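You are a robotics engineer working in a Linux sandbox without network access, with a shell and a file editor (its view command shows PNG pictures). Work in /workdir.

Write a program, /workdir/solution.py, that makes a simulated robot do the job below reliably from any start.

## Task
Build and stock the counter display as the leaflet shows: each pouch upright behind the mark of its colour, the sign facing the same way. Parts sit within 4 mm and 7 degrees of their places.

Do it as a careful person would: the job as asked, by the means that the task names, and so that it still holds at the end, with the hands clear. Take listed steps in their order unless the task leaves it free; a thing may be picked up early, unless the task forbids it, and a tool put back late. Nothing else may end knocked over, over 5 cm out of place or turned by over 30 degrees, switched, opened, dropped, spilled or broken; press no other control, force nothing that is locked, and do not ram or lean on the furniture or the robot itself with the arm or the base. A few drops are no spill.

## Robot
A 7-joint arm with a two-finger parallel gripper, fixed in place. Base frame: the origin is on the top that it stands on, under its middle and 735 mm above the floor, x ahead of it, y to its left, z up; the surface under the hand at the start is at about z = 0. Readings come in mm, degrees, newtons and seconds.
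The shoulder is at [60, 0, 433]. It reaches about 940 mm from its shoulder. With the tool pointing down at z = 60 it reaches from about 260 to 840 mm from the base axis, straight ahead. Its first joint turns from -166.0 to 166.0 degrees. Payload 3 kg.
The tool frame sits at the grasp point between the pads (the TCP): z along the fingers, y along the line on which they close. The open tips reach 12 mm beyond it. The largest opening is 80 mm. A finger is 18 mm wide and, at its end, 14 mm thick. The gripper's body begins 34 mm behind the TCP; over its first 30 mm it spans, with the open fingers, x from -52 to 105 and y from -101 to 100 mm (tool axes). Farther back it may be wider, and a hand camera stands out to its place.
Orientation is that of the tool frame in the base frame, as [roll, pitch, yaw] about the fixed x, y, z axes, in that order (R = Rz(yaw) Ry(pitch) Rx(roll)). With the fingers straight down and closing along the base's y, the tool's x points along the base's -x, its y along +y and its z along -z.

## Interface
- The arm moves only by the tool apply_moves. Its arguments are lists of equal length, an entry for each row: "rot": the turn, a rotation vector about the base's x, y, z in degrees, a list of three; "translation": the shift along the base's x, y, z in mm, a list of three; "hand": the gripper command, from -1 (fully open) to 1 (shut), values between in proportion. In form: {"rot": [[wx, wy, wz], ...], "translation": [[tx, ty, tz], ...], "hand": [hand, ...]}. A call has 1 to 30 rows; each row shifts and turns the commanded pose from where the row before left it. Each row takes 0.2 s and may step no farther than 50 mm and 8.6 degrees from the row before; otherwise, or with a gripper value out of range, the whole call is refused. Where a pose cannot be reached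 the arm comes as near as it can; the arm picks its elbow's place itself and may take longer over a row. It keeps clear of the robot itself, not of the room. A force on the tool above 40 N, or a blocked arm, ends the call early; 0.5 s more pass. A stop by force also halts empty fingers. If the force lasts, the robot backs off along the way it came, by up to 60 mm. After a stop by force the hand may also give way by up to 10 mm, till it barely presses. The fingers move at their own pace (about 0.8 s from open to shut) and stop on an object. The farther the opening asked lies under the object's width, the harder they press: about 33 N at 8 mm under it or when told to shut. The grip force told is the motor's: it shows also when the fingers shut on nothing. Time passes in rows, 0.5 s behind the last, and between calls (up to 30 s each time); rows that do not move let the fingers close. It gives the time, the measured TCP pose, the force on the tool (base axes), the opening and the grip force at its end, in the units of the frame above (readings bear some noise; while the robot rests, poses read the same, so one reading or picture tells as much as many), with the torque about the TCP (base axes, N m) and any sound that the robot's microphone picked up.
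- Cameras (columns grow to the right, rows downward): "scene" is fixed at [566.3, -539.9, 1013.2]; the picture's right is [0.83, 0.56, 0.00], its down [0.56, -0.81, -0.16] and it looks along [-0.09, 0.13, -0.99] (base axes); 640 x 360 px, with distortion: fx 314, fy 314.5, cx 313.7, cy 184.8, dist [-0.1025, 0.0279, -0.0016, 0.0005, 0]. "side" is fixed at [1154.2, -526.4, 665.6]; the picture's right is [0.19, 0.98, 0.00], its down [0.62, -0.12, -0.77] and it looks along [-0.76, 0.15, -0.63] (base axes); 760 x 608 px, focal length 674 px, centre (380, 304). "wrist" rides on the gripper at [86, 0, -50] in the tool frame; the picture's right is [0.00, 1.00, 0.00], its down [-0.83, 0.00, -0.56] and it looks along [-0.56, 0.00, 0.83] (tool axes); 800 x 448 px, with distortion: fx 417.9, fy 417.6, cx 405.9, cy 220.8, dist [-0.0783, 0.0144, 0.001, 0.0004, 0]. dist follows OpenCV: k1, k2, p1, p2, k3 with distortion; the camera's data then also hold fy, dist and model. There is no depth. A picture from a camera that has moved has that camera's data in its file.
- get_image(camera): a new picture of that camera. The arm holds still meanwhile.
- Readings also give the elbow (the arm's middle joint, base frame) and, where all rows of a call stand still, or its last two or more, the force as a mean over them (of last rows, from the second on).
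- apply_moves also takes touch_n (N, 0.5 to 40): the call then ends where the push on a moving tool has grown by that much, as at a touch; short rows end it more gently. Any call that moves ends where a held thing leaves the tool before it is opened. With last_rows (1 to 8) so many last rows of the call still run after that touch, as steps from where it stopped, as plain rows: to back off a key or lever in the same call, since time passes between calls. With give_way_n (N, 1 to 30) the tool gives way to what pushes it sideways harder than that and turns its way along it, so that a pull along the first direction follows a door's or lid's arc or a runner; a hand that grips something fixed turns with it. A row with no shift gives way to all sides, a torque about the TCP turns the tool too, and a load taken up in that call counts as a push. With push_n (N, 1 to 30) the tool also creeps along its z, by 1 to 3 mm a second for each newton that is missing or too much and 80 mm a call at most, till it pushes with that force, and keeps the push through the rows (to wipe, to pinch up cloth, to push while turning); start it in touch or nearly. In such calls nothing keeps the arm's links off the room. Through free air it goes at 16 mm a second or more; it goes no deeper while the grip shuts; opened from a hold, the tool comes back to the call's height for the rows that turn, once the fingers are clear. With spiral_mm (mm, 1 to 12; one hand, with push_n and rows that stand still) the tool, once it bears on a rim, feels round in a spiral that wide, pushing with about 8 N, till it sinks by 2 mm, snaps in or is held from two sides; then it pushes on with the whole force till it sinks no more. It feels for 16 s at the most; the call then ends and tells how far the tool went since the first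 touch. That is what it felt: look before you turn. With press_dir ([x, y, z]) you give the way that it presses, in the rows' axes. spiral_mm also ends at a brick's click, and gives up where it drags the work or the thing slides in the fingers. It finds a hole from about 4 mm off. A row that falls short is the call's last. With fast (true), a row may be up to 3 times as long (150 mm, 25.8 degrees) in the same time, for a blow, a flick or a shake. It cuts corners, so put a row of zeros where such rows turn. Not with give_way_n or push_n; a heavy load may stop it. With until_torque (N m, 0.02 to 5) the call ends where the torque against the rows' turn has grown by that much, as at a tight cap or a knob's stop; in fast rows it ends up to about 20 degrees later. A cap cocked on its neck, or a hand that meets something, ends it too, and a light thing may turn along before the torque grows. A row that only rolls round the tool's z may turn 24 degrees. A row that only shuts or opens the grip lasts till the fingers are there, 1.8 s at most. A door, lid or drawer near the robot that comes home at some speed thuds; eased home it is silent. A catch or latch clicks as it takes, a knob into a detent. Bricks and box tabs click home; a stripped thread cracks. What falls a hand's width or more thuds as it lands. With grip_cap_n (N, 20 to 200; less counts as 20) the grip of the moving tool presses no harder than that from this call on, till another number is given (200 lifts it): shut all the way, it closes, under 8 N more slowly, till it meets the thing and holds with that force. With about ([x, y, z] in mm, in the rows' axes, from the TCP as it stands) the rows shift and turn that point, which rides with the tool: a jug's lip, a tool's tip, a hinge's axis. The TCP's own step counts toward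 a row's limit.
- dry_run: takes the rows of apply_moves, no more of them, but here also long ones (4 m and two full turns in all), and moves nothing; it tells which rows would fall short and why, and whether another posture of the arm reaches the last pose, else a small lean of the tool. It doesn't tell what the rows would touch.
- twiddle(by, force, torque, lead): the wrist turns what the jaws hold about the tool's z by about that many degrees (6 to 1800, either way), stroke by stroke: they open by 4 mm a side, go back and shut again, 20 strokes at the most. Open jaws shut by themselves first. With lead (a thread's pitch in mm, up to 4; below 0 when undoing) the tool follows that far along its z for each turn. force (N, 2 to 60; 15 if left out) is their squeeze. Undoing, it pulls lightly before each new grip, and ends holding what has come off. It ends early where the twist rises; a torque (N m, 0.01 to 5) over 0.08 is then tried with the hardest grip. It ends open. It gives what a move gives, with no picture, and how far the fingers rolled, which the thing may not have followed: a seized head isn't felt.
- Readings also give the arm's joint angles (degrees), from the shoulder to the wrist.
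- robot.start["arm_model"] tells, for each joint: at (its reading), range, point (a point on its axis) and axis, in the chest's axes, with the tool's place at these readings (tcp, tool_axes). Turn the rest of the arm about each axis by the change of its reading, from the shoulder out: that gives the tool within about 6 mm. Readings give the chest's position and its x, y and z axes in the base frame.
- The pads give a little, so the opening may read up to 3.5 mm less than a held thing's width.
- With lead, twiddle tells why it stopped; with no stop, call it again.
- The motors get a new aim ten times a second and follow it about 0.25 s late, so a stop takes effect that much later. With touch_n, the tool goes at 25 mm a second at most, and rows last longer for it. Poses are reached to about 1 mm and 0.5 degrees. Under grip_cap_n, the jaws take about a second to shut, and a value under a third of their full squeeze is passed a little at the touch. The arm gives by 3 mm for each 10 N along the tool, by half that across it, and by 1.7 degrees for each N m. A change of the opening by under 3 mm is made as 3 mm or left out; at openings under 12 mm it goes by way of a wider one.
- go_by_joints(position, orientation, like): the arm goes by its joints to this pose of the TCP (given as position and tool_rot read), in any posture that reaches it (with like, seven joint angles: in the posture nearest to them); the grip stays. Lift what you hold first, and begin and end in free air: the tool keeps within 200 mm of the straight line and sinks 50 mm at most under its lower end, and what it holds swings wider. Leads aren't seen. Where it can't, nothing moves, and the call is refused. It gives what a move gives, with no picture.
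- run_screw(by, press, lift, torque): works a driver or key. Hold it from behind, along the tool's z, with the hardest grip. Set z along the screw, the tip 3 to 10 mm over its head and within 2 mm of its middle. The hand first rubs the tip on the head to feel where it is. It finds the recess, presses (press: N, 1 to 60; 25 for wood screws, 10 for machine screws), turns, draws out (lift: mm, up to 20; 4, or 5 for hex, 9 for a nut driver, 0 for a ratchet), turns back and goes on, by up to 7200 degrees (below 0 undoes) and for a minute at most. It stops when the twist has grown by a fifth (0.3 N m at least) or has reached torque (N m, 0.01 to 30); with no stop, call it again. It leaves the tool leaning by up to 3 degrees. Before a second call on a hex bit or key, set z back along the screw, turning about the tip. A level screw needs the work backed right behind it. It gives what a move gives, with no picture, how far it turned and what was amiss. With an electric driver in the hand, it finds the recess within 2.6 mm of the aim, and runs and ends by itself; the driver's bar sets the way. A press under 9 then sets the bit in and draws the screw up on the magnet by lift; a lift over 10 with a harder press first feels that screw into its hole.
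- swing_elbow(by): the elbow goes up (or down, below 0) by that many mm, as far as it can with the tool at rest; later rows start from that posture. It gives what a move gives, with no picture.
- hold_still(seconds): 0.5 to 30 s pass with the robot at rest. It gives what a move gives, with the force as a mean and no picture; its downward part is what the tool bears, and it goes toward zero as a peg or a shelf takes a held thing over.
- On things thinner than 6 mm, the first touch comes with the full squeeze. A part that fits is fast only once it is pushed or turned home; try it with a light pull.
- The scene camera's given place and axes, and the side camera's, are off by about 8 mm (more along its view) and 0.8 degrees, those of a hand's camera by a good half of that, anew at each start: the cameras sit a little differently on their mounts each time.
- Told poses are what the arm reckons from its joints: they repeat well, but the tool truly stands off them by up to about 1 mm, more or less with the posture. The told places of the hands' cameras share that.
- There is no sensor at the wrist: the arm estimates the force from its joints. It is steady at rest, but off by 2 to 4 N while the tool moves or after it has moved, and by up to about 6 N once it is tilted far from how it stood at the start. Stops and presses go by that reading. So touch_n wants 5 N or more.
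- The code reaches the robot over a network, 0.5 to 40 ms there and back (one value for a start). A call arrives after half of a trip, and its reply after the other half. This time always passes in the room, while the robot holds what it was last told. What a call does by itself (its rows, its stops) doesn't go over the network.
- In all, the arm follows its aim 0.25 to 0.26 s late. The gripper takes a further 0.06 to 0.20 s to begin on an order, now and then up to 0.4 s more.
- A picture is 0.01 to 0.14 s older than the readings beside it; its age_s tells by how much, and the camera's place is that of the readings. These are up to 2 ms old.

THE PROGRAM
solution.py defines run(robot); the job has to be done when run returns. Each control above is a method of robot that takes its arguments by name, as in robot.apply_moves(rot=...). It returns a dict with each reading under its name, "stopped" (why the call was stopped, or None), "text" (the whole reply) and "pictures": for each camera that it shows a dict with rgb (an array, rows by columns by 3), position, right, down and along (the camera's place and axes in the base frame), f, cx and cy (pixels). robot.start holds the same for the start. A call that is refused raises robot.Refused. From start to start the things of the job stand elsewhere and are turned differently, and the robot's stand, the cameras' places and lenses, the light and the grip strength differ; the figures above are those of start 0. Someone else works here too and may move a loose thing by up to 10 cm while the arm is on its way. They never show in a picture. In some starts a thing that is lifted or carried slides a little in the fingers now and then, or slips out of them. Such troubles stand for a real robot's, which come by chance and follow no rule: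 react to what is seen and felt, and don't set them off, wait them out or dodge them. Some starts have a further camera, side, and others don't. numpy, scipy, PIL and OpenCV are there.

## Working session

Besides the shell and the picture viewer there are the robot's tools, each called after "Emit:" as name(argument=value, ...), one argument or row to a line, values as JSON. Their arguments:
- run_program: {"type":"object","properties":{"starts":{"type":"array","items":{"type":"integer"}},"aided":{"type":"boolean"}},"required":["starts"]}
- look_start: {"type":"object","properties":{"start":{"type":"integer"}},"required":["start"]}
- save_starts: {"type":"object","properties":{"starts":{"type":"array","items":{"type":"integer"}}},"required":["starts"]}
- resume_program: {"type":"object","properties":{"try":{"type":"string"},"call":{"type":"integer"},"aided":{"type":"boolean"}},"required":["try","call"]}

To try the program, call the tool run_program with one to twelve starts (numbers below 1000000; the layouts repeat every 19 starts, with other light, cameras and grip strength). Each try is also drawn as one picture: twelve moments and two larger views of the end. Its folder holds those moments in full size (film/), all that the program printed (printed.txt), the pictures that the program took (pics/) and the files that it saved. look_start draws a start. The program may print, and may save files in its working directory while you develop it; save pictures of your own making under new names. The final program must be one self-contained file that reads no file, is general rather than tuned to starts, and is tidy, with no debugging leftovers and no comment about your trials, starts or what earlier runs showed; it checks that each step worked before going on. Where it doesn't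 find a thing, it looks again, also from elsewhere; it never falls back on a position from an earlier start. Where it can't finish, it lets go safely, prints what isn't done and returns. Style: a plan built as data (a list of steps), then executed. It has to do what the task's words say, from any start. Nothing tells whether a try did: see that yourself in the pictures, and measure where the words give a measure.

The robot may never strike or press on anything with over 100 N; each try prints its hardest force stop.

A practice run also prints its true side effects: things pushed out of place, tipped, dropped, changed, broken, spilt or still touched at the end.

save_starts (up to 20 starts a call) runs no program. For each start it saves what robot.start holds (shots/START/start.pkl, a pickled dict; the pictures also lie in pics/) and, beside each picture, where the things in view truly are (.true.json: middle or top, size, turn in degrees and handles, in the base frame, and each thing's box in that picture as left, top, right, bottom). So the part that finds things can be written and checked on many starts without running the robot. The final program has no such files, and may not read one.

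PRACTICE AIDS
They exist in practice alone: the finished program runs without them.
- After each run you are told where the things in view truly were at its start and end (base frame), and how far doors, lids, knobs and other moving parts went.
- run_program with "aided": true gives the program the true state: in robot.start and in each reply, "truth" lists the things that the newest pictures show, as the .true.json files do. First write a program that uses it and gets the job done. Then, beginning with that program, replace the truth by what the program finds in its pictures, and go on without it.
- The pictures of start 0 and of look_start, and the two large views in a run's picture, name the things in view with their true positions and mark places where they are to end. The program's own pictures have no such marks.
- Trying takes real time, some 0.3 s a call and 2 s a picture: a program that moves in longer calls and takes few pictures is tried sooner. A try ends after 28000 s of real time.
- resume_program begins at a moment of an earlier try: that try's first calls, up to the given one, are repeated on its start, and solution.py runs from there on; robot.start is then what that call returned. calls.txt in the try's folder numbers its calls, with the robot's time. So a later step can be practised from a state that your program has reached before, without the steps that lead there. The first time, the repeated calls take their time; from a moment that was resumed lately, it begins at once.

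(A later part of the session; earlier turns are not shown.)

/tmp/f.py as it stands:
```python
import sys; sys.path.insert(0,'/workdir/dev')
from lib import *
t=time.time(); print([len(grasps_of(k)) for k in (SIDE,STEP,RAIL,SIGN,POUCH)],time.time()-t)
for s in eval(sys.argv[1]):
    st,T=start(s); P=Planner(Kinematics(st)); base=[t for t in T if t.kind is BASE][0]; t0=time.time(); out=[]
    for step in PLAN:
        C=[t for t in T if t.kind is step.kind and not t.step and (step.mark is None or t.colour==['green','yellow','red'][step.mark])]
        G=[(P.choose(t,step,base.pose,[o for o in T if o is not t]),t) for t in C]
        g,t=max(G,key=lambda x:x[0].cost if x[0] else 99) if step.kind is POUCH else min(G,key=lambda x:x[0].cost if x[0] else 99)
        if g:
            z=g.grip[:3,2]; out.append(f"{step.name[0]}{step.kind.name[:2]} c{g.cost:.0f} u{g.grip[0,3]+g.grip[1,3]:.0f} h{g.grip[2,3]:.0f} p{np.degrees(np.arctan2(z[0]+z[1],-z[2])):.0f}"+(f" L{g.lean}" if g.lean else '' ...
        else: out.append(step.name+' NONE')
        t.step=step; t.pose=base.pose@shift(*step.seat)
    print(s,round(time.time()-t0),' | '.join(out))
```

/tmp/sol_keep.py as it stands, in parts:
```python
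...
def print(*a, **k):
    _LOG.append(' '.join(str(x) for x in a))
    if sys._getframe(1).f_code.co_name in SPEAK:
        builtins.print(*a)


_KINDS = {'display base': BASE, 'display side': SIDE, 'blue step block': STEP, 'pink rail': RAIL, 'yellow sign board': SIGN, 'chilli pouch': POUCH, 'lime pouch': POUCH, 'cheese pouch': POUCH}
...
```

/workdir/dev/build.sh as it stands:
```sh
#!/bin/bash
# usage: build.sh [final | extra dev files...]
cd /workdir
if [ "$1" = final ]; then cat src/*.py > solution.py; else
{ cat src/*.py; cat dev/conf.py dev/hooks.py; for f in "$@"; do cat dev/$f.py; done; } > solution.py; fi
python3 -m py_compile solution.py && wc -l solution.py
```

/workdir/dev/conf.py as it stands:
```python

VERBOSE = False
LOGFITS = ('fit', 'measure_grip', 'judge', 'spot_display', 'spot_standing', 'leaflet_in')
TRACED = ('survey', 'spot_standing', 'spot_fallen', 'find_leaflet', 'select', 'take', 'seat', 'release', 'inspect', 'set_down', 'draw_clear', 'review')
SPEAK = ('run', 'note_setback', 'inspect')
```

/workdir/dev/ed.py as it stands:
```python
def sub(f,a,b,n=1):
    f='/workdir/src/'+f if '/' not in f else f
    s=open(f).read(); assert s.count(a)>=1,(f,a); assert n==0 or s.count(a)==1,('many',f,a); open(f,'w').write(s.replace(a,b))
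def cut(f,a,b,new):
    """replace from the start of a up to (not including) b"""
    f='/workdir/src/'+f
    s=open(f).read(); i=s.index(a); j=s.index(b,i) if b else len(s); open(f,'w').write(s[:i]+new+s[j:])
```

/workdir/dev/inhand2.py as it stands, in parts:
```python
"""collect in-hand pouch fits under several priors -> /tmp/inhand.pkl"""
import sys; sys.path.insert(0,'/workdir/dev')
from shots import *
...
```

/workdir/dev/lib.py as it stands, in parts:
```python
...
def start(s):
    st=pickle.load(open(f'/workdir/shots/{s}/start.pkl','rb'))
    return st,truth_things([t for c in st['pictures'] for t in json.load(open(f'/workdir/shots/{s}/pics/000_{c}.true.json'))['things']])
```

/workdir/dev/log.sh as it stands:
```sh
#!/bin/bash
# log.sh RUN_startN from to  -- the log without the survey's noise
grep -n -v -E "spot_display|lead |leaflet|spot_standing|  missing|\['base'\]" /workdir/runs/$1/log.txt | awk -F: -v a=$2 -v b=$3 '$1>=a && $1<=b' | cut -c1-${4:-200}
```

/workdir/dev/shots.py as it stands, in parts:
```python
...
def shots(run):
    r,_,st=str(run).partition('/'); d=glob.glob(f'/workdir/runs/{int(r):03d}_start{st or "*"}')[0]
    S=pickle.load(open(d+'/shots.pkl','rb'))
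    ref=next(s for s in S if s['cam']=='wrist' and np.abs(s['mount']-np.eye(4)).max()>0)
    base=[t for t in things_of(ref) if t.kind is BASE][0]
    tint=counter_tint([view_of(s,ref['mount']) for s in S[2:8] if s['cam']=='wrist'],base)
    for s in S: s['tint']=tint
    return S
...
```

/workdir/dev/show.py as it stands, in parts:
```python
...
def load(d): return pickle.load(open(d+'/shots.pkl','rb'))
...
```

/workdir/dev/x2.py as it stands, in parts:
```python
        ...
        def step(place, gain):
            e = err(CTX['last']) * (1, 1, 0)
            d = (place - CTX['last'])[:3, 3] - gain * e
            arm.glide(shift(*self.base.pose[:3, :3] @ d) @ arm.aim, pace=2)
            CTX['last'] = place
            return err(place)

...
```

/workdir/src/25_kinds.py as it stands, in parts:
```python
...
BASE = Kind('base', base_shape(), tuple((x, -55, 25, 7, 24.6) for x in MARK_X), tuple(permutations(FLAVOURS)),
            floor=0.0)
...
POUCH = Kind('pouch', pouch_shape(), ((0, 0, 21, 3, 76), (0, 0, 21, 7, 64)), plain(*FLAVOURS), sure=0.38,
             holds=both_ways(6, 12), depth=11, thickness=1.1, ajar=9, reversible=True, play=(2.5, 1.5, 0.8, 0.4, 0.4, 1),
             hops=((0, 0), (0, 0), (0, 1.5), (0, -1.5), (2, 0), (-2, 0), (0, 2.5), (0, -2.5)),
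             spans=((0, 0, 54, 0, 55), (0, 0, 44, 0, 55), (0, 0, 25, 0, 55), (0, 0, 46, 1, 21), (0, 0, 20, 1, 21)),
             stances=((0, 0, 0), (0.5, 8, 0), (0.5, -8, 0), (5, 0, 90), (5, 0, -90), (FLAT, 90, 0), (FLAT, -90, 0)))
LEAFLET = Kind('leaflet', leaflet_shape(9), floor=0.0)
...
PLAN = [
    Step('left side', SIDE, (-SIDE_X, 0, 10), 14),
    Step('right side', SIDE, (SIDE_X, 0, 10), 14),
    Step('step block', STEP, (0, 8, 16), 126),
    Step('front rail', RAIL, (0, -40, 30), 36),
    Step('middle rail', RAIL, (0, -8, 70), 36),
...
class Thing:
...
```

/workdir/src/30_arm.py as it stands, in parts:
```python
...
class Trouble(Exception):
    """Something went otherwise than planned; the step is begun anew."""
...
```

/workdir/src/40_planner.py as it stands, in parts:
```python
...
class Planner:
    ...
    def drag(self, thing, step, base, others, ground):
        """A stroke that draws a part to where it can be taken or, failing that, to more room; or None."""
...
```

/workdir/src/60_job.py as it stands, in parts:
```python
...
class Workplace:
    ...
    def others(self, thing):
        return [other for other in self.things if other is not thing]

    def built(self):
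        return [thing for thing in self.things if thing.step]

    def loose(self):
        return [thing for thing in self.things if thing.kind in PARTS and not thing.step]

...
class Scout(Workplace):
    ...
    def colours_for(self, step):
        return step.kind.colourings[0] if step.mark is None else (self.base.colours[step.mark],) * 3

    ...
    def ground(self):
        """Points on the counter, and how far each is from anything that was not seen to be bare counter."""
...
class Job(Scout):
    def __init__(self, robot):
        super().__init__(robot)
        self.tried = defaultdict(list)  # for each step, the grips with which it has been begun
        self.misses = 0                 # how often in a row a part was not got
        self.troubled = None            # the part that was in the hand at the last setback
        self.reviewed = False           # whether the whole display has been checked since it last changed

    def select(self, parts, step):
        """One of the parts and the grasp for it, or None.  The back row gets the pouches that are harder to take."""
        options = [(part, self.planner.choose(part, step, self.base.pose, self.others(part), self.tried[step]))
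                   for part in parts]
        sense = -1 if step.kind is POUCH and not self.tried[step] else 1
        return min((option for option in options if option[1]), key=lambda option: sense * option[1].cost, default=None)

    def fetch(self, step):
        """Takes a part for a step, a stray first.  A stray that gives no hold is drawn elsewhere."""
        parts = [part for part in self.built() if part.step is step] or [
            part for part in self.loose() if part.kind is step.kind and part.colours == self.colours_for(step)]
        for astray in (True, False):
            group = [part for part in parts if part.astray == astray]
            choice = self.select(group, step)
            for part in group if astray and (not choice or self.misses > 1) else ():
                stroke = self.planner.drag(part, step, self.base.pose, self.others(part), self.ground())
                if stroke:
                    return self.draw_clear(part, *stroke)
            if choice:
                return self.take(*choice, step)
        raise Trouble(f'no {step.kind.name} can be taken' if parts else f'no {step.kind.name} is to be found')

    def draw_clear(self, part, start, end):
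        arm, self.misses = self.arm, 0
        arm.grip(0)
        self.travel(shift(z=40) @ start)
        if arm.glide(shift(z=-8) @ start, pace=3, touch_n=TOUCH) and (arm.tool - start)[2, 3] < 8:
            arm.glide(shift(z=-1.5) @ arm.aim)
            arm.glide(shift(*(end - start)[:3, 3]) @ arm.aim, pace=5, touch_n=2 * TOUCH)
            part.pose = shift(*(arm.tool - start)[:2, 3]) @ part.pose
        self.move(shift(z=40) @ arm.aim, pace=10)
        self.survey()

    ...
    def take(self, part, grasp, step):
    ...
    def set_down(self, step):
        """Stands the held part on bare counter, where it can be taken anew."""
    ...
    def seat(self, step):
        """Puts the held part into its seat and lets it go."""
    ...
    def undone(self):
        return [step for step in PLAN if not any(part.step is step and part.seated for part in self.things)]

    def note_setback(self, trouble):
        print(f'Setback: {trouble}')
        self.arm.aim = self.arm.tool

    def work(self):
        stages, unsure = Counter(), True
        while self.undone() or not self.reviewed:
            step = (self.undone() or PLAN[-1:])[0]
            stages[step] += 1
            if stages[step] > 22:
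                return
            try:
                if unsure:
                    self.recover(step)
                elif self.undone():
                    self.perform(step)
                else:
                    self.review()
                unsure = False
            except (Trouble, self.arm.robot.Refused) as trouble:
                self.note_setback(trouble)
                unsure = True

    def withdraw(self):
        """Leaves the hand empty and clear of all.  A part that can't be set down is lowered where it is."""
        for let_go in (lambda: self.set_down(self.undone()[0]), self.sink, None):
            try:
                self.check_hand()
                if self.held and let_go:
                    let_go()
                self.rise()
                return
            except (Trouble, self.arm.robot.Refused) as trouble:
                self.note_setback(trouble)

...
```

```bash
cd /workdir; cat > /tmp/e.py <<'EOF'
import sys; sys.path.insert(0,'/workdir/dev')
from ed import *
cut('60_job.py', '    def fetch(self, step):', '    def draw_clear(', '''    def fetch(self, step):
        """Takes a part for a step, a stray first.

        A stray that gives no hold is left till its neighbours have gone, if it is out of the way; else it is drawn clear.
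        """
        parts = [part for part in self.built() if part.step is step] or [
            part for part in self.loose() if part.kind is step.kind and part.colours == self.colours_for(step)]
        strays, standing = ([part for part in parts if part.astray == astray] for astray in (True, False))
        choice = self.select(strays, step)
        if not choice and all(math.dist(part.middle, self.base.middle) > 170 for part in strays):
            choice = self.select(standing, step)
            if not choice and step not in self.put_off:
                return self.put_off.add(step)
        for part in strays if not choice or self.misses > 1 else ():
            stroke = self.planner.drag(part, step, self.base.pose, self.others(part), self.ground())
            if stroke:
                return self.draw_clear(part, *stroke)
        choice = choice or self.select(standing, step)
        if not choice:
            raise Trouble(f'no {step.kind.name} can be taken' if parts else f'no {step.kind.name} is to be found')
        self.take(*choice, step)

''')
sub('60_job.py', '''        self.misses = 0                 # how often''', '''        self.put_off = set()            # the steps for which no part could be taken
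        self.misses = 0                 # how often''')
sub('60_job.py', '''    def note_setback(self''', '''    def next_step(self):
        """The first step that is not done, but the order within a row of pouches is free."""
        first, *rest = self.undone() or PLAN[-1:]
        row = [step for step in rest if step.kind is POUCH and step.seat[1:] == first.seat[1:]]
        return min([first] + row, key=lambda step: step in self.put_off)

    def note_setback(self''')
sub('60_job.py', "step = (self.undone() or PLAN[-1:])[0]", "step = self.next_step()")
sub('60_job.py', "self.set_down(self.undone()[0])", "self.set_down(self.next_step())")
EOF
python3 /tmp/e.py; cat dev/ed.py; ls dev; cat dev/hooks.py | head -150
```

```text
def sub(f,a,b,n=1):
    f='/workdir/src/'+f if '/' not in f else f
    s=open(f).read(); assert s.count(a)>=1,(f,a); assert n==0 or s.count(a)==1,('many',f,a); open(f,'w').write(s.replace(a,b))
def cut(f,a,b,new):
    """replace from the start of a up to (not including) b"""
    f='/workdir/src/'+f
    s=open(f).read(); i=s.index(a); j=s.index(b,i) if b else len(s); open(f,'w').write(s[:i]+new+s[j:])
astray.py
attempts.py
base0.py
build.sh
colours.py
conf.py
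crop.py
dropdata.py
drops.py
ed.py
evalpouch.py
evaltrack.py
explib.py
fetch.py
final.py
fit0.py
geo.py
hooks.py
i1.py
inhand.py
inhand2.py
inject.py
judge.py
judged.py
kin.py
leaf.py
lib.py
log.sh
plan.py
pouches.py
pouchpath.py
pouchreg.py
refine.py
shots.py
show.py
slides.py
stray.py
x1.py
x2.py


# ================================================================ development hooks
import pickle, time, sys, traceback
np.set_printoptions(precision=2, suppress=True, linewidth=170)
SHOTS, TRUTH, CTX = [], {}, {}
import builtins
_LOG = []


def print(*a, **k):
    _LOG.append(' '.join(str(x) for x in a))
    if sys._getframe(1).f_code.co_name in SPEAK:
        builtins.print(*a)


_KINDS = {'display base': BASE, 'display side': SIDE, 'blue step block': STEP, 'pink rail': RAIL, 'yellow sign board': SIGN, 'chilli pouch': POUCH, 'lime pouch': POUCH, 'cheese pouch': POUCH}
_COL = {'chilli pouch': ('red',) * 3, 'lime pouch': ('green',) * 3, 'cheese pouch': ('yellow',) * 3}


class Spy:
    def __init__(self, robot):
        self._r, self.start, self.Refused, self.n = robot, robot.start, robot.Refused, 0

    def __getattr__(self, name):
        def call(**k):
            self.n += 1
            r = getattr(self._r, name)(**k)
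            if name == 'get_image':
                CTX['pic'] = r['pictures'][k['camera']]
                CTX['truth'] = r.get('truth')
            elif name != 'hold_still' and (r.get('stopped') or 'ound' in r['text'] or 'short' in r['text'] or VERBOSE):
                print(f"  [{self.n}] {name} t={r['time']} p={r['position']} F={r['wrist_force']} o={r['opening']} j={np.round(r['joint angles']).astype(int).tolist()} stop={str(r['stopped'])[:60]}",
                      [l for l in r['text'].split('\n') if 'ound' in l or 'short' in l])
            return r
        return call


def _events(job, view, truth):
    known = TRUTH.setdefault('known', [])
    held = None
    if job.held is not None and view.tool is not None:
        want = apply(view.tool @ inv(job.grip), job.held.shape.middle)
        cands = [t for t in truth if _KINDS.get(t['name']) is job.held.kind]
        held = min(cands, key=lambda t: np.linalg.norm(want - t['centre']), default=None)
        if held is None:
            print('    EVENT held thing not in view', view.number)
        else:
            off = (view.tool @ inv(job.grip))[:3, :3].T @ (held['centre'] - want)
            line = f"held {held['name']} v{view.number} off {off} tilt {held['tilt']} o={view.opening}"
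            (event if np.linalg.norm(off) > 4 else print)('    ' + line)
    for t in truth:
        if t is held or 'yaw' not in t or 'tilt' not in t:
            continue
        same = [k for k in known if k['name'] == t['name']]
        if not any(np.linalg.norm(np.subtract(k['centre'], t['centre'])) < 2.5 and abs(wrap(k['yaw'] - t['yaw'])) < 2.5 and abs(k['tilt'] - t['tilt']) < 3 for k in same):
            placed = [x for x in job.things if x.step and _KINDS.get(t['name']) is x.kind and np.linalg.norm(x.middle - t['centre']) < 3.5 and t['tilt'] < 4]
            if TRUTH.get('begun') and not placed:
                near = min(same, key=lambda k: np.linalg.norm(np.subtract(k['centre'], t['centre'])), default=None)
                if near:
                    event(f"    moved v{view.number} call {job.arm.robot.n} {t['name']} {t['centre']} yaw {t['yaw']} tilt {t['tilt']} from {near['centre']} yaw {near['yaw']}")
            known.append(t)
    TRUTH['begun'] = True


def event(*a):
    TRUTH['events'] = TRUTH.get('events', 0) + 1
    _LOG.append('EVENT ' + ' '.join(map(str, a)))
    if TRUTH['events'] <= 2:
        builtins.print(*a)


def _keep(view, cam):
    job = CTX['job']
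    pic = dict(CTX['pic']); pic['rgb'] = cv2.imencode('.jpg', np.ascontiguousarray(pic['rgb'][..., ::-1]), [cv2.IMWRITE_JPEG_QUALITY, 97, cv2.IMWRITE_JPEG_SAMPLING_FACTOR, cv2.IMWRITE_JPEG_SAMPLING_FACTOR_444])[1]
    stack = [f.name for f in traceback.extract_stack() if f.name not in ('look', '_look', '_keep', 'wrapped', '_overview', '<listcomp>')][-3:]
    SHOTS.append(dict(pic=pic, cam=cam, call=job.arm.robot.n, tool=view.tool, opening=view.opening, mount=job.arm.mount, stack=stack, truth=CTX['truth'],
                      things=[(t.kind.name, t.pose, t.colours, t.step and t.step.name) for t in job.things],
                      held=job.held and (job.held.kind.name, job.grip, job.held.colours)))
    view.number = len(SHOTS) - 1
    _events(job, view, CTX['truth'] or [])
    return view


_look0, _over0, _fit0 = Arm.look, Arm.overview, fit_edges
Arm.look = lambda self: _keep(_look0(self), 'wrist')
Arm.overview = lambda self: _keep(_over0(self), 'scene')


def fit_edges(views, shape, place, doubt, others=(), pivot=None):
    f = _fit0(views, shape, place, doubt, others, pivot)
    who = sys._getframe(1).f_code.co_name.replace('<genexpr>', 'measure_grip')
    if who in LOGFITS:
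        piv = shift(*shape.middle) if pivot is None else pivot
        name = [k.name for k in _KINDS.values() if k.shape is shape]
        print(f"    fit {who} {name[:1]} v{[getattr(v, 'number', -1) for v in views]} d={difference(place @ piv, f.pose @ piv)} s={f.support:.2f} n={f.count:.0f} ends={f.ends:.2f}")
    return f


_lead0, _cal0 = next_lead, calibrate


def next_lead(hints, visited):
    r = _lead0(hints, visited)
    print('    lead', r, 'of', [(round(float(w), 2), *np.round(p[:2]).astype(int).tolist()) for w, p in sorted(hints, key=lambda h: -h[0])[:5]])
    return r


def calibrate(*a):
    r = _cal0(*a)
    print('    mount', difference(np.eye(4), r[0]), 'quality %.2f' % r[2], 'views', len(a[0]), 'base', difference(np.eye(4), r[1]))
    return r


def _traced(name):
    f = getattr(Job, name)

    def wrapped(self, *a, **k):
        t = time.process_time()
        print(f"[{self.arm.robot.n}] t={self.arm.reading['time']} {name}", *[x.name for x in a if isinstance(x, Step)])
        r = f(self, *a, **k)
        if name in ('spot_standing', 'spot_fallen', 'survey'):
            print('    missing', {k.name + ' ' + c[0]: n for (k, c), n in self.missing().items()}, 'cpu %.1f' % (time.process_time() - t),
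                  [(x.kind.name, x.middle.round().tolist(), round(tilt_of(x.pose))) for x in self.things if x.astray])
        if name == 'find_leaflet':
            print('    leaflet', [(x.pose[:2, 3].round().tolist(), round(yaw_of(x.pose))) for x in self.things if x.kind is LEAFLET], 'cpu %.1f' % (time.process_time() - t))
        if name == 'set_down':
            x = self.things[-1]; print('    set down at', x.middle, 'tilt %.1f' % tilt_of(x.pose), 'cpu %.1f' % (time.process_time() - t))
        if name == 'select' and r:
            g = r[1]; print('    grasp', g.grip[:3, 3], 'z', g.grip[:3, 2], 'x', g.grip[:3, 0], 'lean', g.lean, 'cost %.1f' % g.cost, 'at', r[0].pose[:3, 3], 'seat', g.seat is not None and g.seat[:3, 3], 'width', g.width, 'cpu %.1f' % (time.process_time() - t))
        return r
    setattr(Job, name, wrapped)


for _n in TRACED:
    _traced(_n)


def run(robot):
    t = time.process_time()
    job = CTX['job'] = Job(Spy(robot))
    try:
        job.run()
    except Exception:
        print(traceback.format_exc()[-250:])
    if job.base:
        print('   base', np.round(job.base.pose[:2, 3], 1), '%.1f' % yaw_of(job.base.pose), 'marks', job.base.colours)
    print('END calls', job.arm.robot.n, 'pics', len(SHOTS), 'time', job.arm.reading['time'], 'cpu %.0f' % (time.process_time() - t))
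    open('log.txt', 'w').write('\n'.join(_LOG) + '\n')
    pickle.dump(SHOTS, open('shots.pkl', 'wb'))
```

```bash
cd /workdir; cat dev/i1.py dev/inject.py; cat dev/fetch.py; cat dev/lib.py; ls shots; sed -n 625,640p runs/030_start7/calls.txt | cut -c1-200
```

```text
SUBSET, DROPS, SHARE, SEED, LOW = [0, 1, 3, 12], [1, 3, 12], (0.0, 0.8), 0, 0.4


_run0, _seat0, _undone0 = run, Job.seat, Job.undone


def _seat(self, step):
    todo = CTX.setdefault('drops', None)
    if todo is None:
        CTX['rng'] = np.random.default_rng(int(abs(self.base.pose[0, 3])) // 5 + SEED)
        pool = SUBSET or range(13)
        todo = CTX['drops'] = [PLAN[i] for i in (DROPS if not isinstance(DROPS, int) else CTX['rng'].choice(pool, DROPS, replace=False))]
    if step in todo:
        todo.remove(step)
        rng = CTX['rng']
        low = rng.random() < LOW
        path = self.planner.climb(self.arm.aim, self.arm.joints, self.hand(), cloud_of(self.things), rng.uniform(50, 200) if low else CARRY)
        self.move(*[tool for tool, _ in path[1:]])
        if not low:
            goal = self.tool_for(shift(z=CARRY - step.seat[2]) @ self.grasp.seat)
            goal[2, 3] = max(goal[2, 3], self.arm.aim[2, 3])
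            self.travel(between(self.arm.aim, goal, rng.uniform(*SHARE)))
        self.arm.grip(40); self.arm.rest(2); self.arm.grip(0)
        raise Trouble('injected ' + step.name + ' low' * low)
    _seat0(self, step)


Job.seat = _seat
Job.undone = lambda self: [s for s in _undone0(self) if SUBSET is None or PLAN.index(s) in SUBSET]
"""python3 dev/fetch.py RUN/START shot step-index : replay choose/drag for the stray known at that shot"""
import sys; sys.path.insert(0,'/workdir/dev')
from shots import *
def state(run,n):
    S=shots(run); st,_=start(int(run.split('/')[1])%19)
    T=things_of(S[n])
    for t in T:
        t.astray=t.kind in PARTS and not t.step and (tilt_of(t.pose)>4 or abs(t.pose[2,3]-6)>2.5)
    job=Scout.__new__(Job); job.things=T; job.base=[t for t in T if t.kind is BASE][0]; job.planner=Planner(Kinematics(st)); job.held=None
    last=max(i for i in range(n+1) if 'scan' in S[i]['stack'] and i<n); first=last
    while first>0 and ('scan' in S[first-1]['stack'] or S[first-1]['cam']=='scene') and last-first<14: first-=1
    job.views=[view_of(S[i]) for i in range(first,last+1) if S[i]['cam']=='wrist']
    return job,S
def plot(job,extra=(),size=1.0):
    pts,free=job.ground(); c=job.base.middle; im=np.zeros((1040,1040,3),np.uint8)
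    px=lambda p:np.rint(np.c_[520+(p[:,0]-c[0]),520-(p[:,1]-c[1])]).astype(int)
    for p,f in zip(px(pts),free): cv2.rectangle(im,tuple(p-5),tuple(p+5),(int(min(160,f*2+50*(f>0))),)*3,-1)
    for P,col in [(STAND.skin,(255,0,0))]+[(apply(t.pose,t.shape.skin),(0,0,255) if t.astray else (0,200,0)) for t in job.things]+list(extra):
        for p in px(P): cv2.circle(im,tuple(p),1,col,-1)
    cv2.imwrite('/tmp/v.png',cv2.resize(im,None,fx=size,fy=size,interpolation=cv2.INTER_AREA))
if __name__=='__main__':
    job,S=state(sys.argv[1],int(sys.argv[2])); step=PLAN[int(sys.argv[3])]
    for part in [t for t in job.things if t.astray and t.kind is step.kind]:
        print('stray',part.middle,tilt_of(part.pose),part.pose[:3,:3].round(2).tolist())
        t=time.time(); g=job.planner.choose(part,step,job.base.pose,job.others(part)); print('choose',g and (g.cost,g.seat is not None),len(list(pinches_of(part))),'%.1f s'%(time.time()-t))
        t=time.time(); d=job.planner.drag(part,step,job.base.pose,job.others(part),job.ground()); print('drag',d and (d[0][:3,3],(d[1]-d[0])[:3,3]),'%.1f s'%(time.time()-t))
    plot(job,size=0.7)
import glob,sys,pickle,time,json,types
_src=''.join(open(f).read() for f in sorted(glob.glob('/workdir/src/*.py')))
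open('/tmp/_sol.py','w').write(_src)
exec(compile(_src,'/tmp/_sol.py','exec'))
np.set_printoptions(precision=2,suppress=True,linewidth=170)
from show import mont, load
def draw(view,items,im=None,s=2,others=()):
    if im is None: im=cv2.resize(np.ascontiguousarray(view.rgb[...,::-1]),None,fx=s,fy=s,interpolation=cv2.INTER_CUBIC)
    for shape,place in items:
        sc,_=probe([view],shape,place,others,5)
        if not sc: continue
        for p,f,w in zip(sc[0].pixels,sc[0].found(),sc[0].weights):
            cv2.circle(im,tuple(np.round(((p+.5)*s-.5)*16).astype(int)),20,((0,255,0) if w==1 else (255,255,0)) if f else (0,0,255),-1,cv2.LINE_AA,4)
    return im
def mkview(p,o,mount=None):
    v=View(p)
    if o.get('position') is not None:
        v.tool=pose(Rotation.from_euler('xyz',o['tool_rot'],degrees=True).as_matrix(),o['position']); v.opening=o['opening']
    if mount is not None: v.eye=v.told@mount
    return v
NS=types.SimpleNamespace
KINDS={'display base':BASE,'display side':SIDE,'blue step block':STEP,'pink rail':RAIL,'yellow sign board':SIGN,'chilli pouch':POUCH,'lime pouch':POUCH,'cheese pouch':POUCH}
COL={'chilli pouch':('red',)*3,'lime pouch':('green',)*3,'cheese pouch':('yellow',)*3}
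def truth_things(L):
    D={(t['name'],tuple(t['centre'])):t for t in L if t['name'] in KINDS}
    return [Thing(KINDS[t['name']],shift(*t['centre'][:2],t['foot_top_z'][0])@spin(z=t['yaw']),COL.get(t['name'])) for t in D.values()]
def start(s):
    st=pickle.load(open(f'/workdir/shots/{s}/start.pkl','rb'))
    return st,truth_things([t for c in st['pictures'] for t in json.load(open(f'/workdir/shots/{s}/pics/000_{c}.true.json'))['things']])
0
1
10
11
12
13
14
15
16
17
18
2
3
4
5
6
7
8
9
625 1046.7 s apply_moves
626 1048.0 s apply_moves
627 1049.0 s apply_moves
628 1050.5 s apply_moves
629 1051.5 s hold_still
630 1051.5 s get_image
631 1054.1 s apply_moves
632 1055.8 s go_by_joints
633 1056.8 s apply_moves
634 1059.5 s go_by_joints
635 1060.5 s hold_still
636 1060.5 s get_image
637 1066.3 s go_by_joints
638 1067.4 s apply_moves
639 1068.4 s hold_still
640 1068.5 s get_image
```

```bash
cd /workdir; cat dev/shots.py | head -40; python3 - <<'EOF'
import pickle
st=pickle.load(open('/workdir/shots/7/start.pkl','rb')); print(st.keys())
EOF
```

```text
"""python3 dev/shots.py RUN cols scale overlay(0/1) n n n ... -> /tmp/v.png"""
import sys; sys.path.insert(0,'/workdir/dev')
from lib import *
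BYNAME={k.name:k for k in [*KINDS.values(),LEAFLET]}
def shots(run):
    r,_,st=str(run).partition('/'); d=glob.glob(f'/workdir/runs/{int(r):03d}_start{st or "*"}')[0]
    S=pickle.load(open(d+'/shots.pkl','rb'))
    ref=next(s for s in S if s['cam']=='wrist' and np.abs(s['mount']-np.eye(4)).max()>0)
    base=[t for t in things_of(ref) if t.kind is BASE][0]
    tint=counter_tint([view_of(s,ref['mount']) for s in S[2:8] if s['cam']=='wrist'],base)
    for s in S: s['tint']=tint
    return S
def view_of(s,mount=None):
    p=dict(s['pic']); p['rgb']=np.ascontiguousarray(cv2.imdecode(p['rgb'],1)[...,::-1]); v=View(p)
    v.tool,v.opening,v.counter_tint=s['tool'],s['opening'],s.get('tint')
    if s['cam']=='wrist': v.eye=v.told@(s['mount'] if mount is None else mount)
    return v
def things_of(s):
    return [Thing(BYNAME[n],p,(c,)*3 if isinstance(c,str) else c,st and [x for x in PLAN if x.name==st][0]) for n,p,c,st in s['things']]
def held_of(s):
    return s['held'] and Thing(BYNAME[s['held'][0]],s['tool']@inv(s['held'][1]),s['held'][2])
def tile(ims,cols):
    h=max(i.shape[0] for i in ims); w=max(i.shape[1] for i in ims)
    ims=[np.pad(i,((0,h-i.shape[0]),(0,w-i.shape[1]),(0,0))) for i in ims]
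    while len(ims)%cols: ims.append(ims[0]*0)
    return np.vstack([np.hstack(ims[i:i+cols]) for i in range(0,len(ims),cols)])
if __name__=='__main__':
    S=shots(sys.argv[1]); cols=int(sys.argv[2]); sc=float(sys.argv[3]); ims=[]
    if len(sys.argv)==5:
        for i,s in enumerate(S): print(i,s['call'],s['cam'],s['stack'],s['held'] and s['held'][0])
        sys.exit()
    for n in map(int,sys.argv[5:]):
        s=S[n]; v=view_of(s); im=cv2.resize(np.ascontiguousarray(v.rgb[...,::-1]),None,fx=sc,fy=sc,interpolation=cv2.INTER_CUBIC if sc>1 else cv2.INTER_AREA)
        if sys.argv[4]=='1':
            T=things_of(s)+([held_of(s)] if s['held'] else [])
            for t in T: im=draw(v,[(t.shape,t.pose)],im,sc,[o for o in T if o is not t])
        cv2.putText(im,str(n),(4,18),0,.6,(255,255,255),2); ims.append(im)
    cv2.imwrite('/tmp/v.png',tile(ims,cols))
dict_keys(['stopped', 'text', 'time', 'position', 'tool_rot', 'wrist_force', 'torque', 'opening', 'grip_force', 'joint angles', 'elbow', 'chest position', 'chest axes', 'pictures', 'arm_model'])
```

```bash
cd /workdir; cat > dev/resume.py <<'EOF'
"""python3 dev/resume.py RUN/START call : writes dev/r1.py (state at that call, hand must be empty) and builds"""
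import sys,subprocess; sys.path.insert(0,'/workdir/dev')
from shots import *
run,call=sys.argv[1],int(sys.argv[2]); S=shots(run); n=int(run.split('/')[1])
s=[x for x in S if x['call']<=call][-1] if len(sys.argv)<4 else S[int(sys.argv[3])]
st=pickle.load(open(f'/workdir/shots/{n}/start.pkl','rb'))
keep={k:st[k] for k in ('arm_model','chest axes','chest position')}
things=[(a,np.round(p,5).tolist(),c,d) for a,p,c,d in s['things']]
if s['held']: things.append((s['held'][0],np.round(s['tool']@inv(s['held'][1]),5).tolist(),s['held'][2],None))
open('/workdir/dev/r1.py','w').write(f'''

_init0 = Job.__init__


def _init(self, robot):
    robot.start = dict(robot.hold_still(seconds=0.5), **{keep!r})
    robot.start['pictures'] = robot.get_image(camera='wrist')['pictures']
    robot.n = {call} + 2
    _init0(self, robot)
    self.arm.mount, self.arm.counter_tint, self.calibrated = np.array({s['mount'].tolist()!r}), np.array({np.array(s['tint']).tolist()!r}), True
    self.arm.asked_opening = max(13, self.arm.opening)
    by = {{k.name: k for k in [*_KINDS.values(), LEAFLET]}}
    for a, p, c, d in {things!r}:
        self.things.append(Thing(by[a], np.array(p), c, d and [x for x in PLAN if x.name == d][0], bool(d) or None))
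    self.base = [t for t in self.things if t.kind is BASE][0]


Job.__init__ = _init
''')
subprocess.run(['/workdir/dev/build.sh','r1'])
EOF
python3 dev/resume.py 030/7 632; grep -n "def counter_tint" -A12 src/*.py
```

```text
2244 solution.py
src/50_finding.py:123:def counter_tint(views, base):
src/50_finding.py-124-    """The colour of the counter's top, from just round the base."""
src/50_finding.py-125-    points = apply(base.pose, np.vstack([np.linspace(*side, 25) for side in outline(box((-130, 130), (-80, 80), (0,))[[0, 1, 3, 2]])]))
src/50_finding.py-126-    tints = [sample(view.tint, view.project(points)[None])[0, view.open_to(points, None, [base])] for view in views]
src/50_finding.py-127-    return np.median(np.vstack(tints), axis=0)
```

Emit:
resume_program(
  try="030_start7",
  call=632,
  aided=true,
)

```text
start 7: the program ran to its end; ended at 3726 s after 920 calls; force stops 4, the hardest at 40 N; side effects: none; picture: runs/031_start7/film.png
truly, at the start (base frame, mm): display base middle [432.0, -337.0, 12.0], turned -110.0 degrees; display side middle [69.0, -267.0, 90.0], turned 7.0 degrees; display side middle [158.0, -255.0, 90.0], turned 7.0 degrees; blue step block middle [716.0, -491.0, 37.0], turned 1.0 degrees; pink rail middle [146.0, -472.0, 24.0], turned 7.0 degrees; pink rail middle [141.0, -432.0, 24.0], turned 7.0 degrees; pink rail middle [136.0, -393.0, 24.0], turned 7.0 degrees; yellow sign board middle [131.0, -353.0, 40.0], turned 7.0 degrees; chilli pouch middle [635.0, -430.0, 52.0], turned 1.0 degrees; lime pouch middle [715.0, -428.0, 52.0], turned 1.0 degrees; cheese pouch middle [795.0, -427.0, 52.0], turned 1.0 degrees; cheese pouch middle [633.0, -350.0, 52.0], turned 1.0 degrees; chilli pouch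 middle [713.0, -348.0, 52.0], turned 1.0 degrees; lime pouch middle [793.0, -347.0, 52.0], turned 1.0 degrees; counter display leaflet middle [444.0, -53.0, 133.0], turned 2.0 degrees; pouch tray middle [714.0, -383.0, 13.0], turned 1.0 degrees
truly, at the end (base frame, mm): display base middle [432.0, -336.0, 12.0], turned -110.0 degrees; display side middle [69.0, -265.0, 90.0], turned 7.0 degrees; display side middle [464.0, -249.0, 94.0], turned -110.0 degrees; blue step block middle [439.0, -341.0, 47.0], turned -110.0 degrees; pink rail middle [394.0, -324.0, 45.0], turned -110.0 degrees; pink rail middle [-189.0, -439.0, 15.0], turned -31.0 degrees; pink rail middle [424.0, -332.0, 94.0], turned 69.0 degrees; yellow sign board middle [131.0, -353.0, 40.0], turned 7.0 degrees; chilli pouch middle [418.0, -395.0, 110.0], turned 68.0 degrees; lime pouch middle [485.0, -316.0, 71.0], turned 39.0 degrees; cheese pouch middle [437.0, -341.0, 110.0], turned 68.0 degrees; cheese pouch middle [409.0, -328.0, 70.0], turned 70.0 degrees; chilli pouch middle [760.0, -339.0, 28.0], turned -168.0 degrees; lime pouch middle [459.0, -284.0, 110.0], turned 68.0 degrees; yellow t-shirt middle [-287.0, -299.0, 31.0], its own corners (two of the hem, then the upper outer ends) [[-226.0, -277.0, 1.0], [-278.0, -323.0, 1.0], [-394.0, -290.0, 1.0], [-310.0, -262.0, 1.0]], the middle of its top edge [-302.0, -272.0, 72.0], 17% lying open; display parts tray middle [130.0, -348.0, 13.0], turned 7.0 degrees
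    moved v1 call 641 lime pouch [489.0, -316.0, 74.0] yaw 49.0 tilt 50 from [459.0, -283.0, 110.0] yaw 70.0
Setback: the back rail is not to be seen in its place
Setback: no rail can be taken
Setback: the fingers met something at the rail
Setback: the fingers met something at the rail
    moved v53 call 844 pink rail [426.0, -332.0, 94.0] yaw 70.0 tilt 8 from [425.0, -335.0, 85.0] yaw 70.0
Setback: no rail can be taken
Setback: the rail is not where it was
Setback: a move was stopped: stopped in row 8: the held thing left the tool; the commanded pose is now the measured one
Not done: back rail, front left pouch, front right pouch, sign
   base [ 430.3 -338. ] -110.6 marks ('green', 'yellow', 'red')
END calls 1552 pics 247 time 3726.3 cpu 1898
```

```bash
cd /workdir; ls runs | tail -5; ls runs/031_start7; head -c 1500 runs/031_start7/printed.txt; dev/log.sh 031_start7 1 40 170
```

```text
030_start15
030_start3
030_start7
030_start8
031_start7
calls.txt
film
film.png
log.txt
pics
printed.txt
shots.pkl
solution.py
    moved v1 call 641 lime pouch [489.0, -316.0, 74.0] yaw 49.0 tilt 50 from [459.0, -283.0, 110.0] yaw 70.0
Setback: the back rail is not to be seen in its place
Setback: no rail can be taken
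Setback: the fingers met something at the rail
Setback: the fingers met something at the rail
    moved v53 call 844 pink rail [426.0, -332.0, 94.0] yaw 70.0 tilt 8 from [425.0, -335.0, 85.0] yaw 70.0
Setback: no rail can be taken
Setback: the rail is not where it was
Setback: a move was stopped: stopped in row 8: the held thing left the tool; the commanded pose is now the measured one
Not done: back rail, front left pouch, front right pouch, sign
   base [ 430.3 -338. ] -110.6 marks ('green', 'yellow', 'red')
END calls 1552 pics 247 time 3726.3 cpu 1898
1:[634] t=1057.0 survey
7:EVENT     moved v1 call 641 lime pouch [489.0, -316.0, 74.0] yaw 49.0 tilt 50 from [459.0, -283.0, 110.0] yaw 70.0
11:    fit measure_grip ['pouch'] v[3, 4, 5] d=[-0.01 -0.04  0.05  0.01 -0.01 -0.12] s=0.36 n=85 ends=0.13
12:    fit measure_grip ['pouch'] v[3, 4, 5] d=[-0.05  0.04 -0.   -0.   -0.   -0.  ] s=0.01 n=21 ends=0.00
14:[656] t=1090.5 spot_fallen
18:    fit measure_grip ['sign'] v[6, 7, 8] d=[ 0.11  0.06  0.25 -0.11  0.18  0.  ] s=0.96 n=680 ends=0.90
19:    fit measure_grip ['sign'] v[6, 7, 8] d=[ 0.07 -0.06 -0.24 -0.11 -0.17 -0.01] s=0.84 n=682 ends=0.58
25:[665] t=1131.7 review
30:    fit judge ['rail'] v[9, 10, 11] d=[ 1.55 -0.02 -2.46 -0.08  1.72  0.22] s=0.95 n=339 ends=0.90
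31:    fit judge ['rail'] v[9, 10, 11] d=[-2.03 -0.24 -2.81 -0.11 -2.15  0.54] s=0.94 n=255 ends=0.79
32:    fit judge ['rail'] v[9, 10, 11] d=[ 2.26 -0.15 -0.76  0.63 -0.95  0.11] s=0.45 n=453 ends=0.37
33:    fit judge ['pouch'] v[9, 10, 11] d=[-3.49 -1.21  0.    0.15 -0.06 -0.18] s=0.62 n=90 ends=0.81
34:    fit judge ['pouch'] v[9, 10, 11] d=[ 0.16  0.56 -0.03 -0.08  0.02  0.46] s=0.58 n=98 ends=0.36
35:    fit judge ['pouch'] v[9, 10, 11] d=[ 0.47 -0.82 -0.15  0.24  0.   -0.03] s=0.76 n=86 ends=0.83
36:    fit judge ['pouch'] v[9, 10, 11] d=[-0.28  0.6  -1.04 -0.04 -0.01  0.28] s=0.76 n=86 ends=0.56
37:[674] t=1156.1 inspect
```

View /workdir/runs/031_start7/film.png

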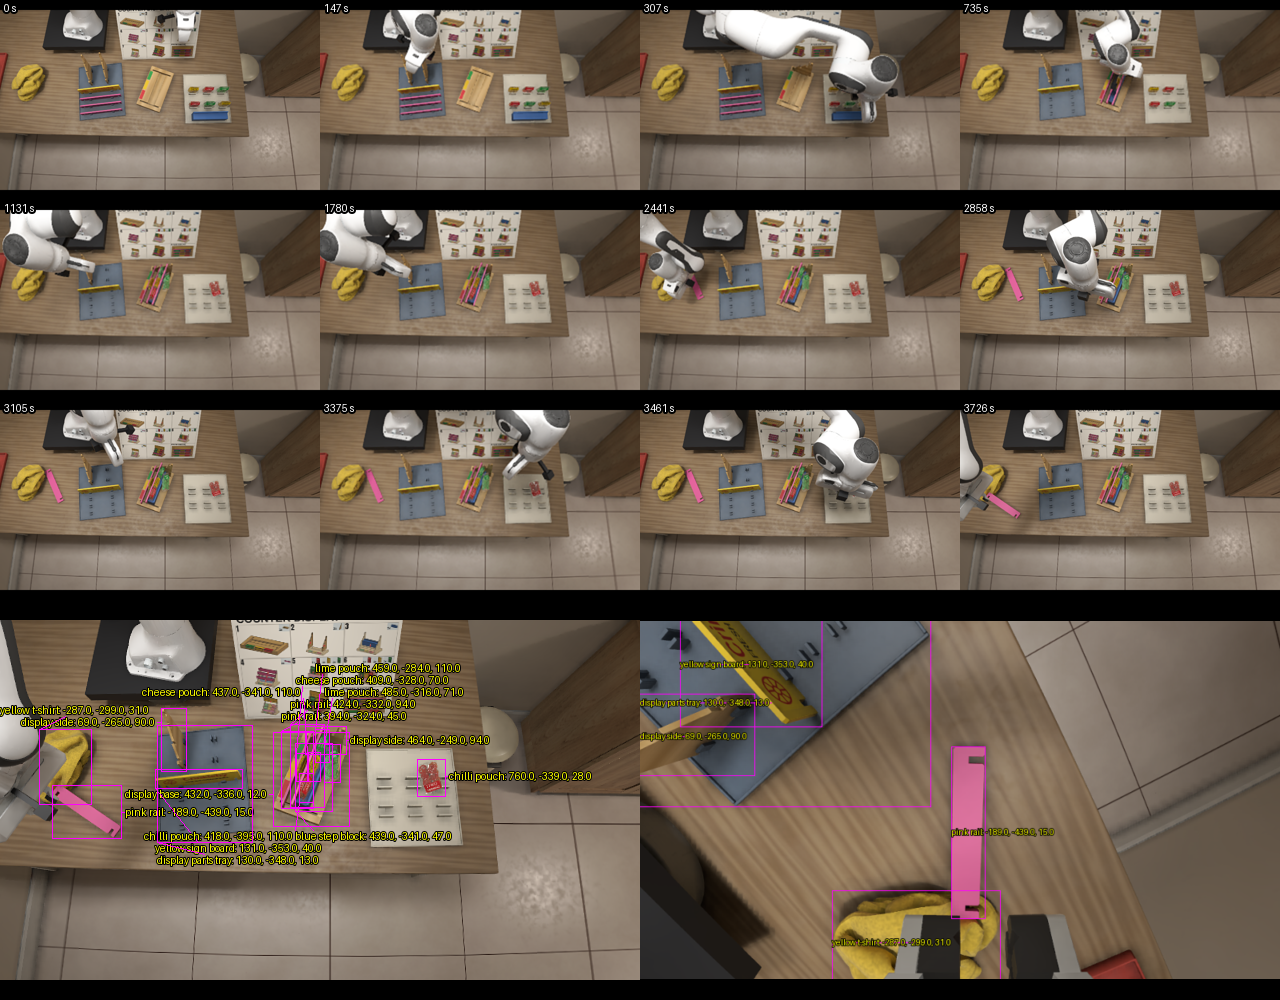

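```bash
cd /workdir; sed -i 's/pool = SUBSET or range(13)/pool = POOL or SUBSET or range(13)/' dev/inject.py; cat > dev/i1.py <<'EOF'


SUBSET, POOL, DROPS, SHARE, SEED, LOW = None, [6, 7, 8, 9, 10, 11], 2, (0.0, 0.35), 0, 0.5
EOF
dev/build.sh i1 inject
```

```text
2256 solution.py
```

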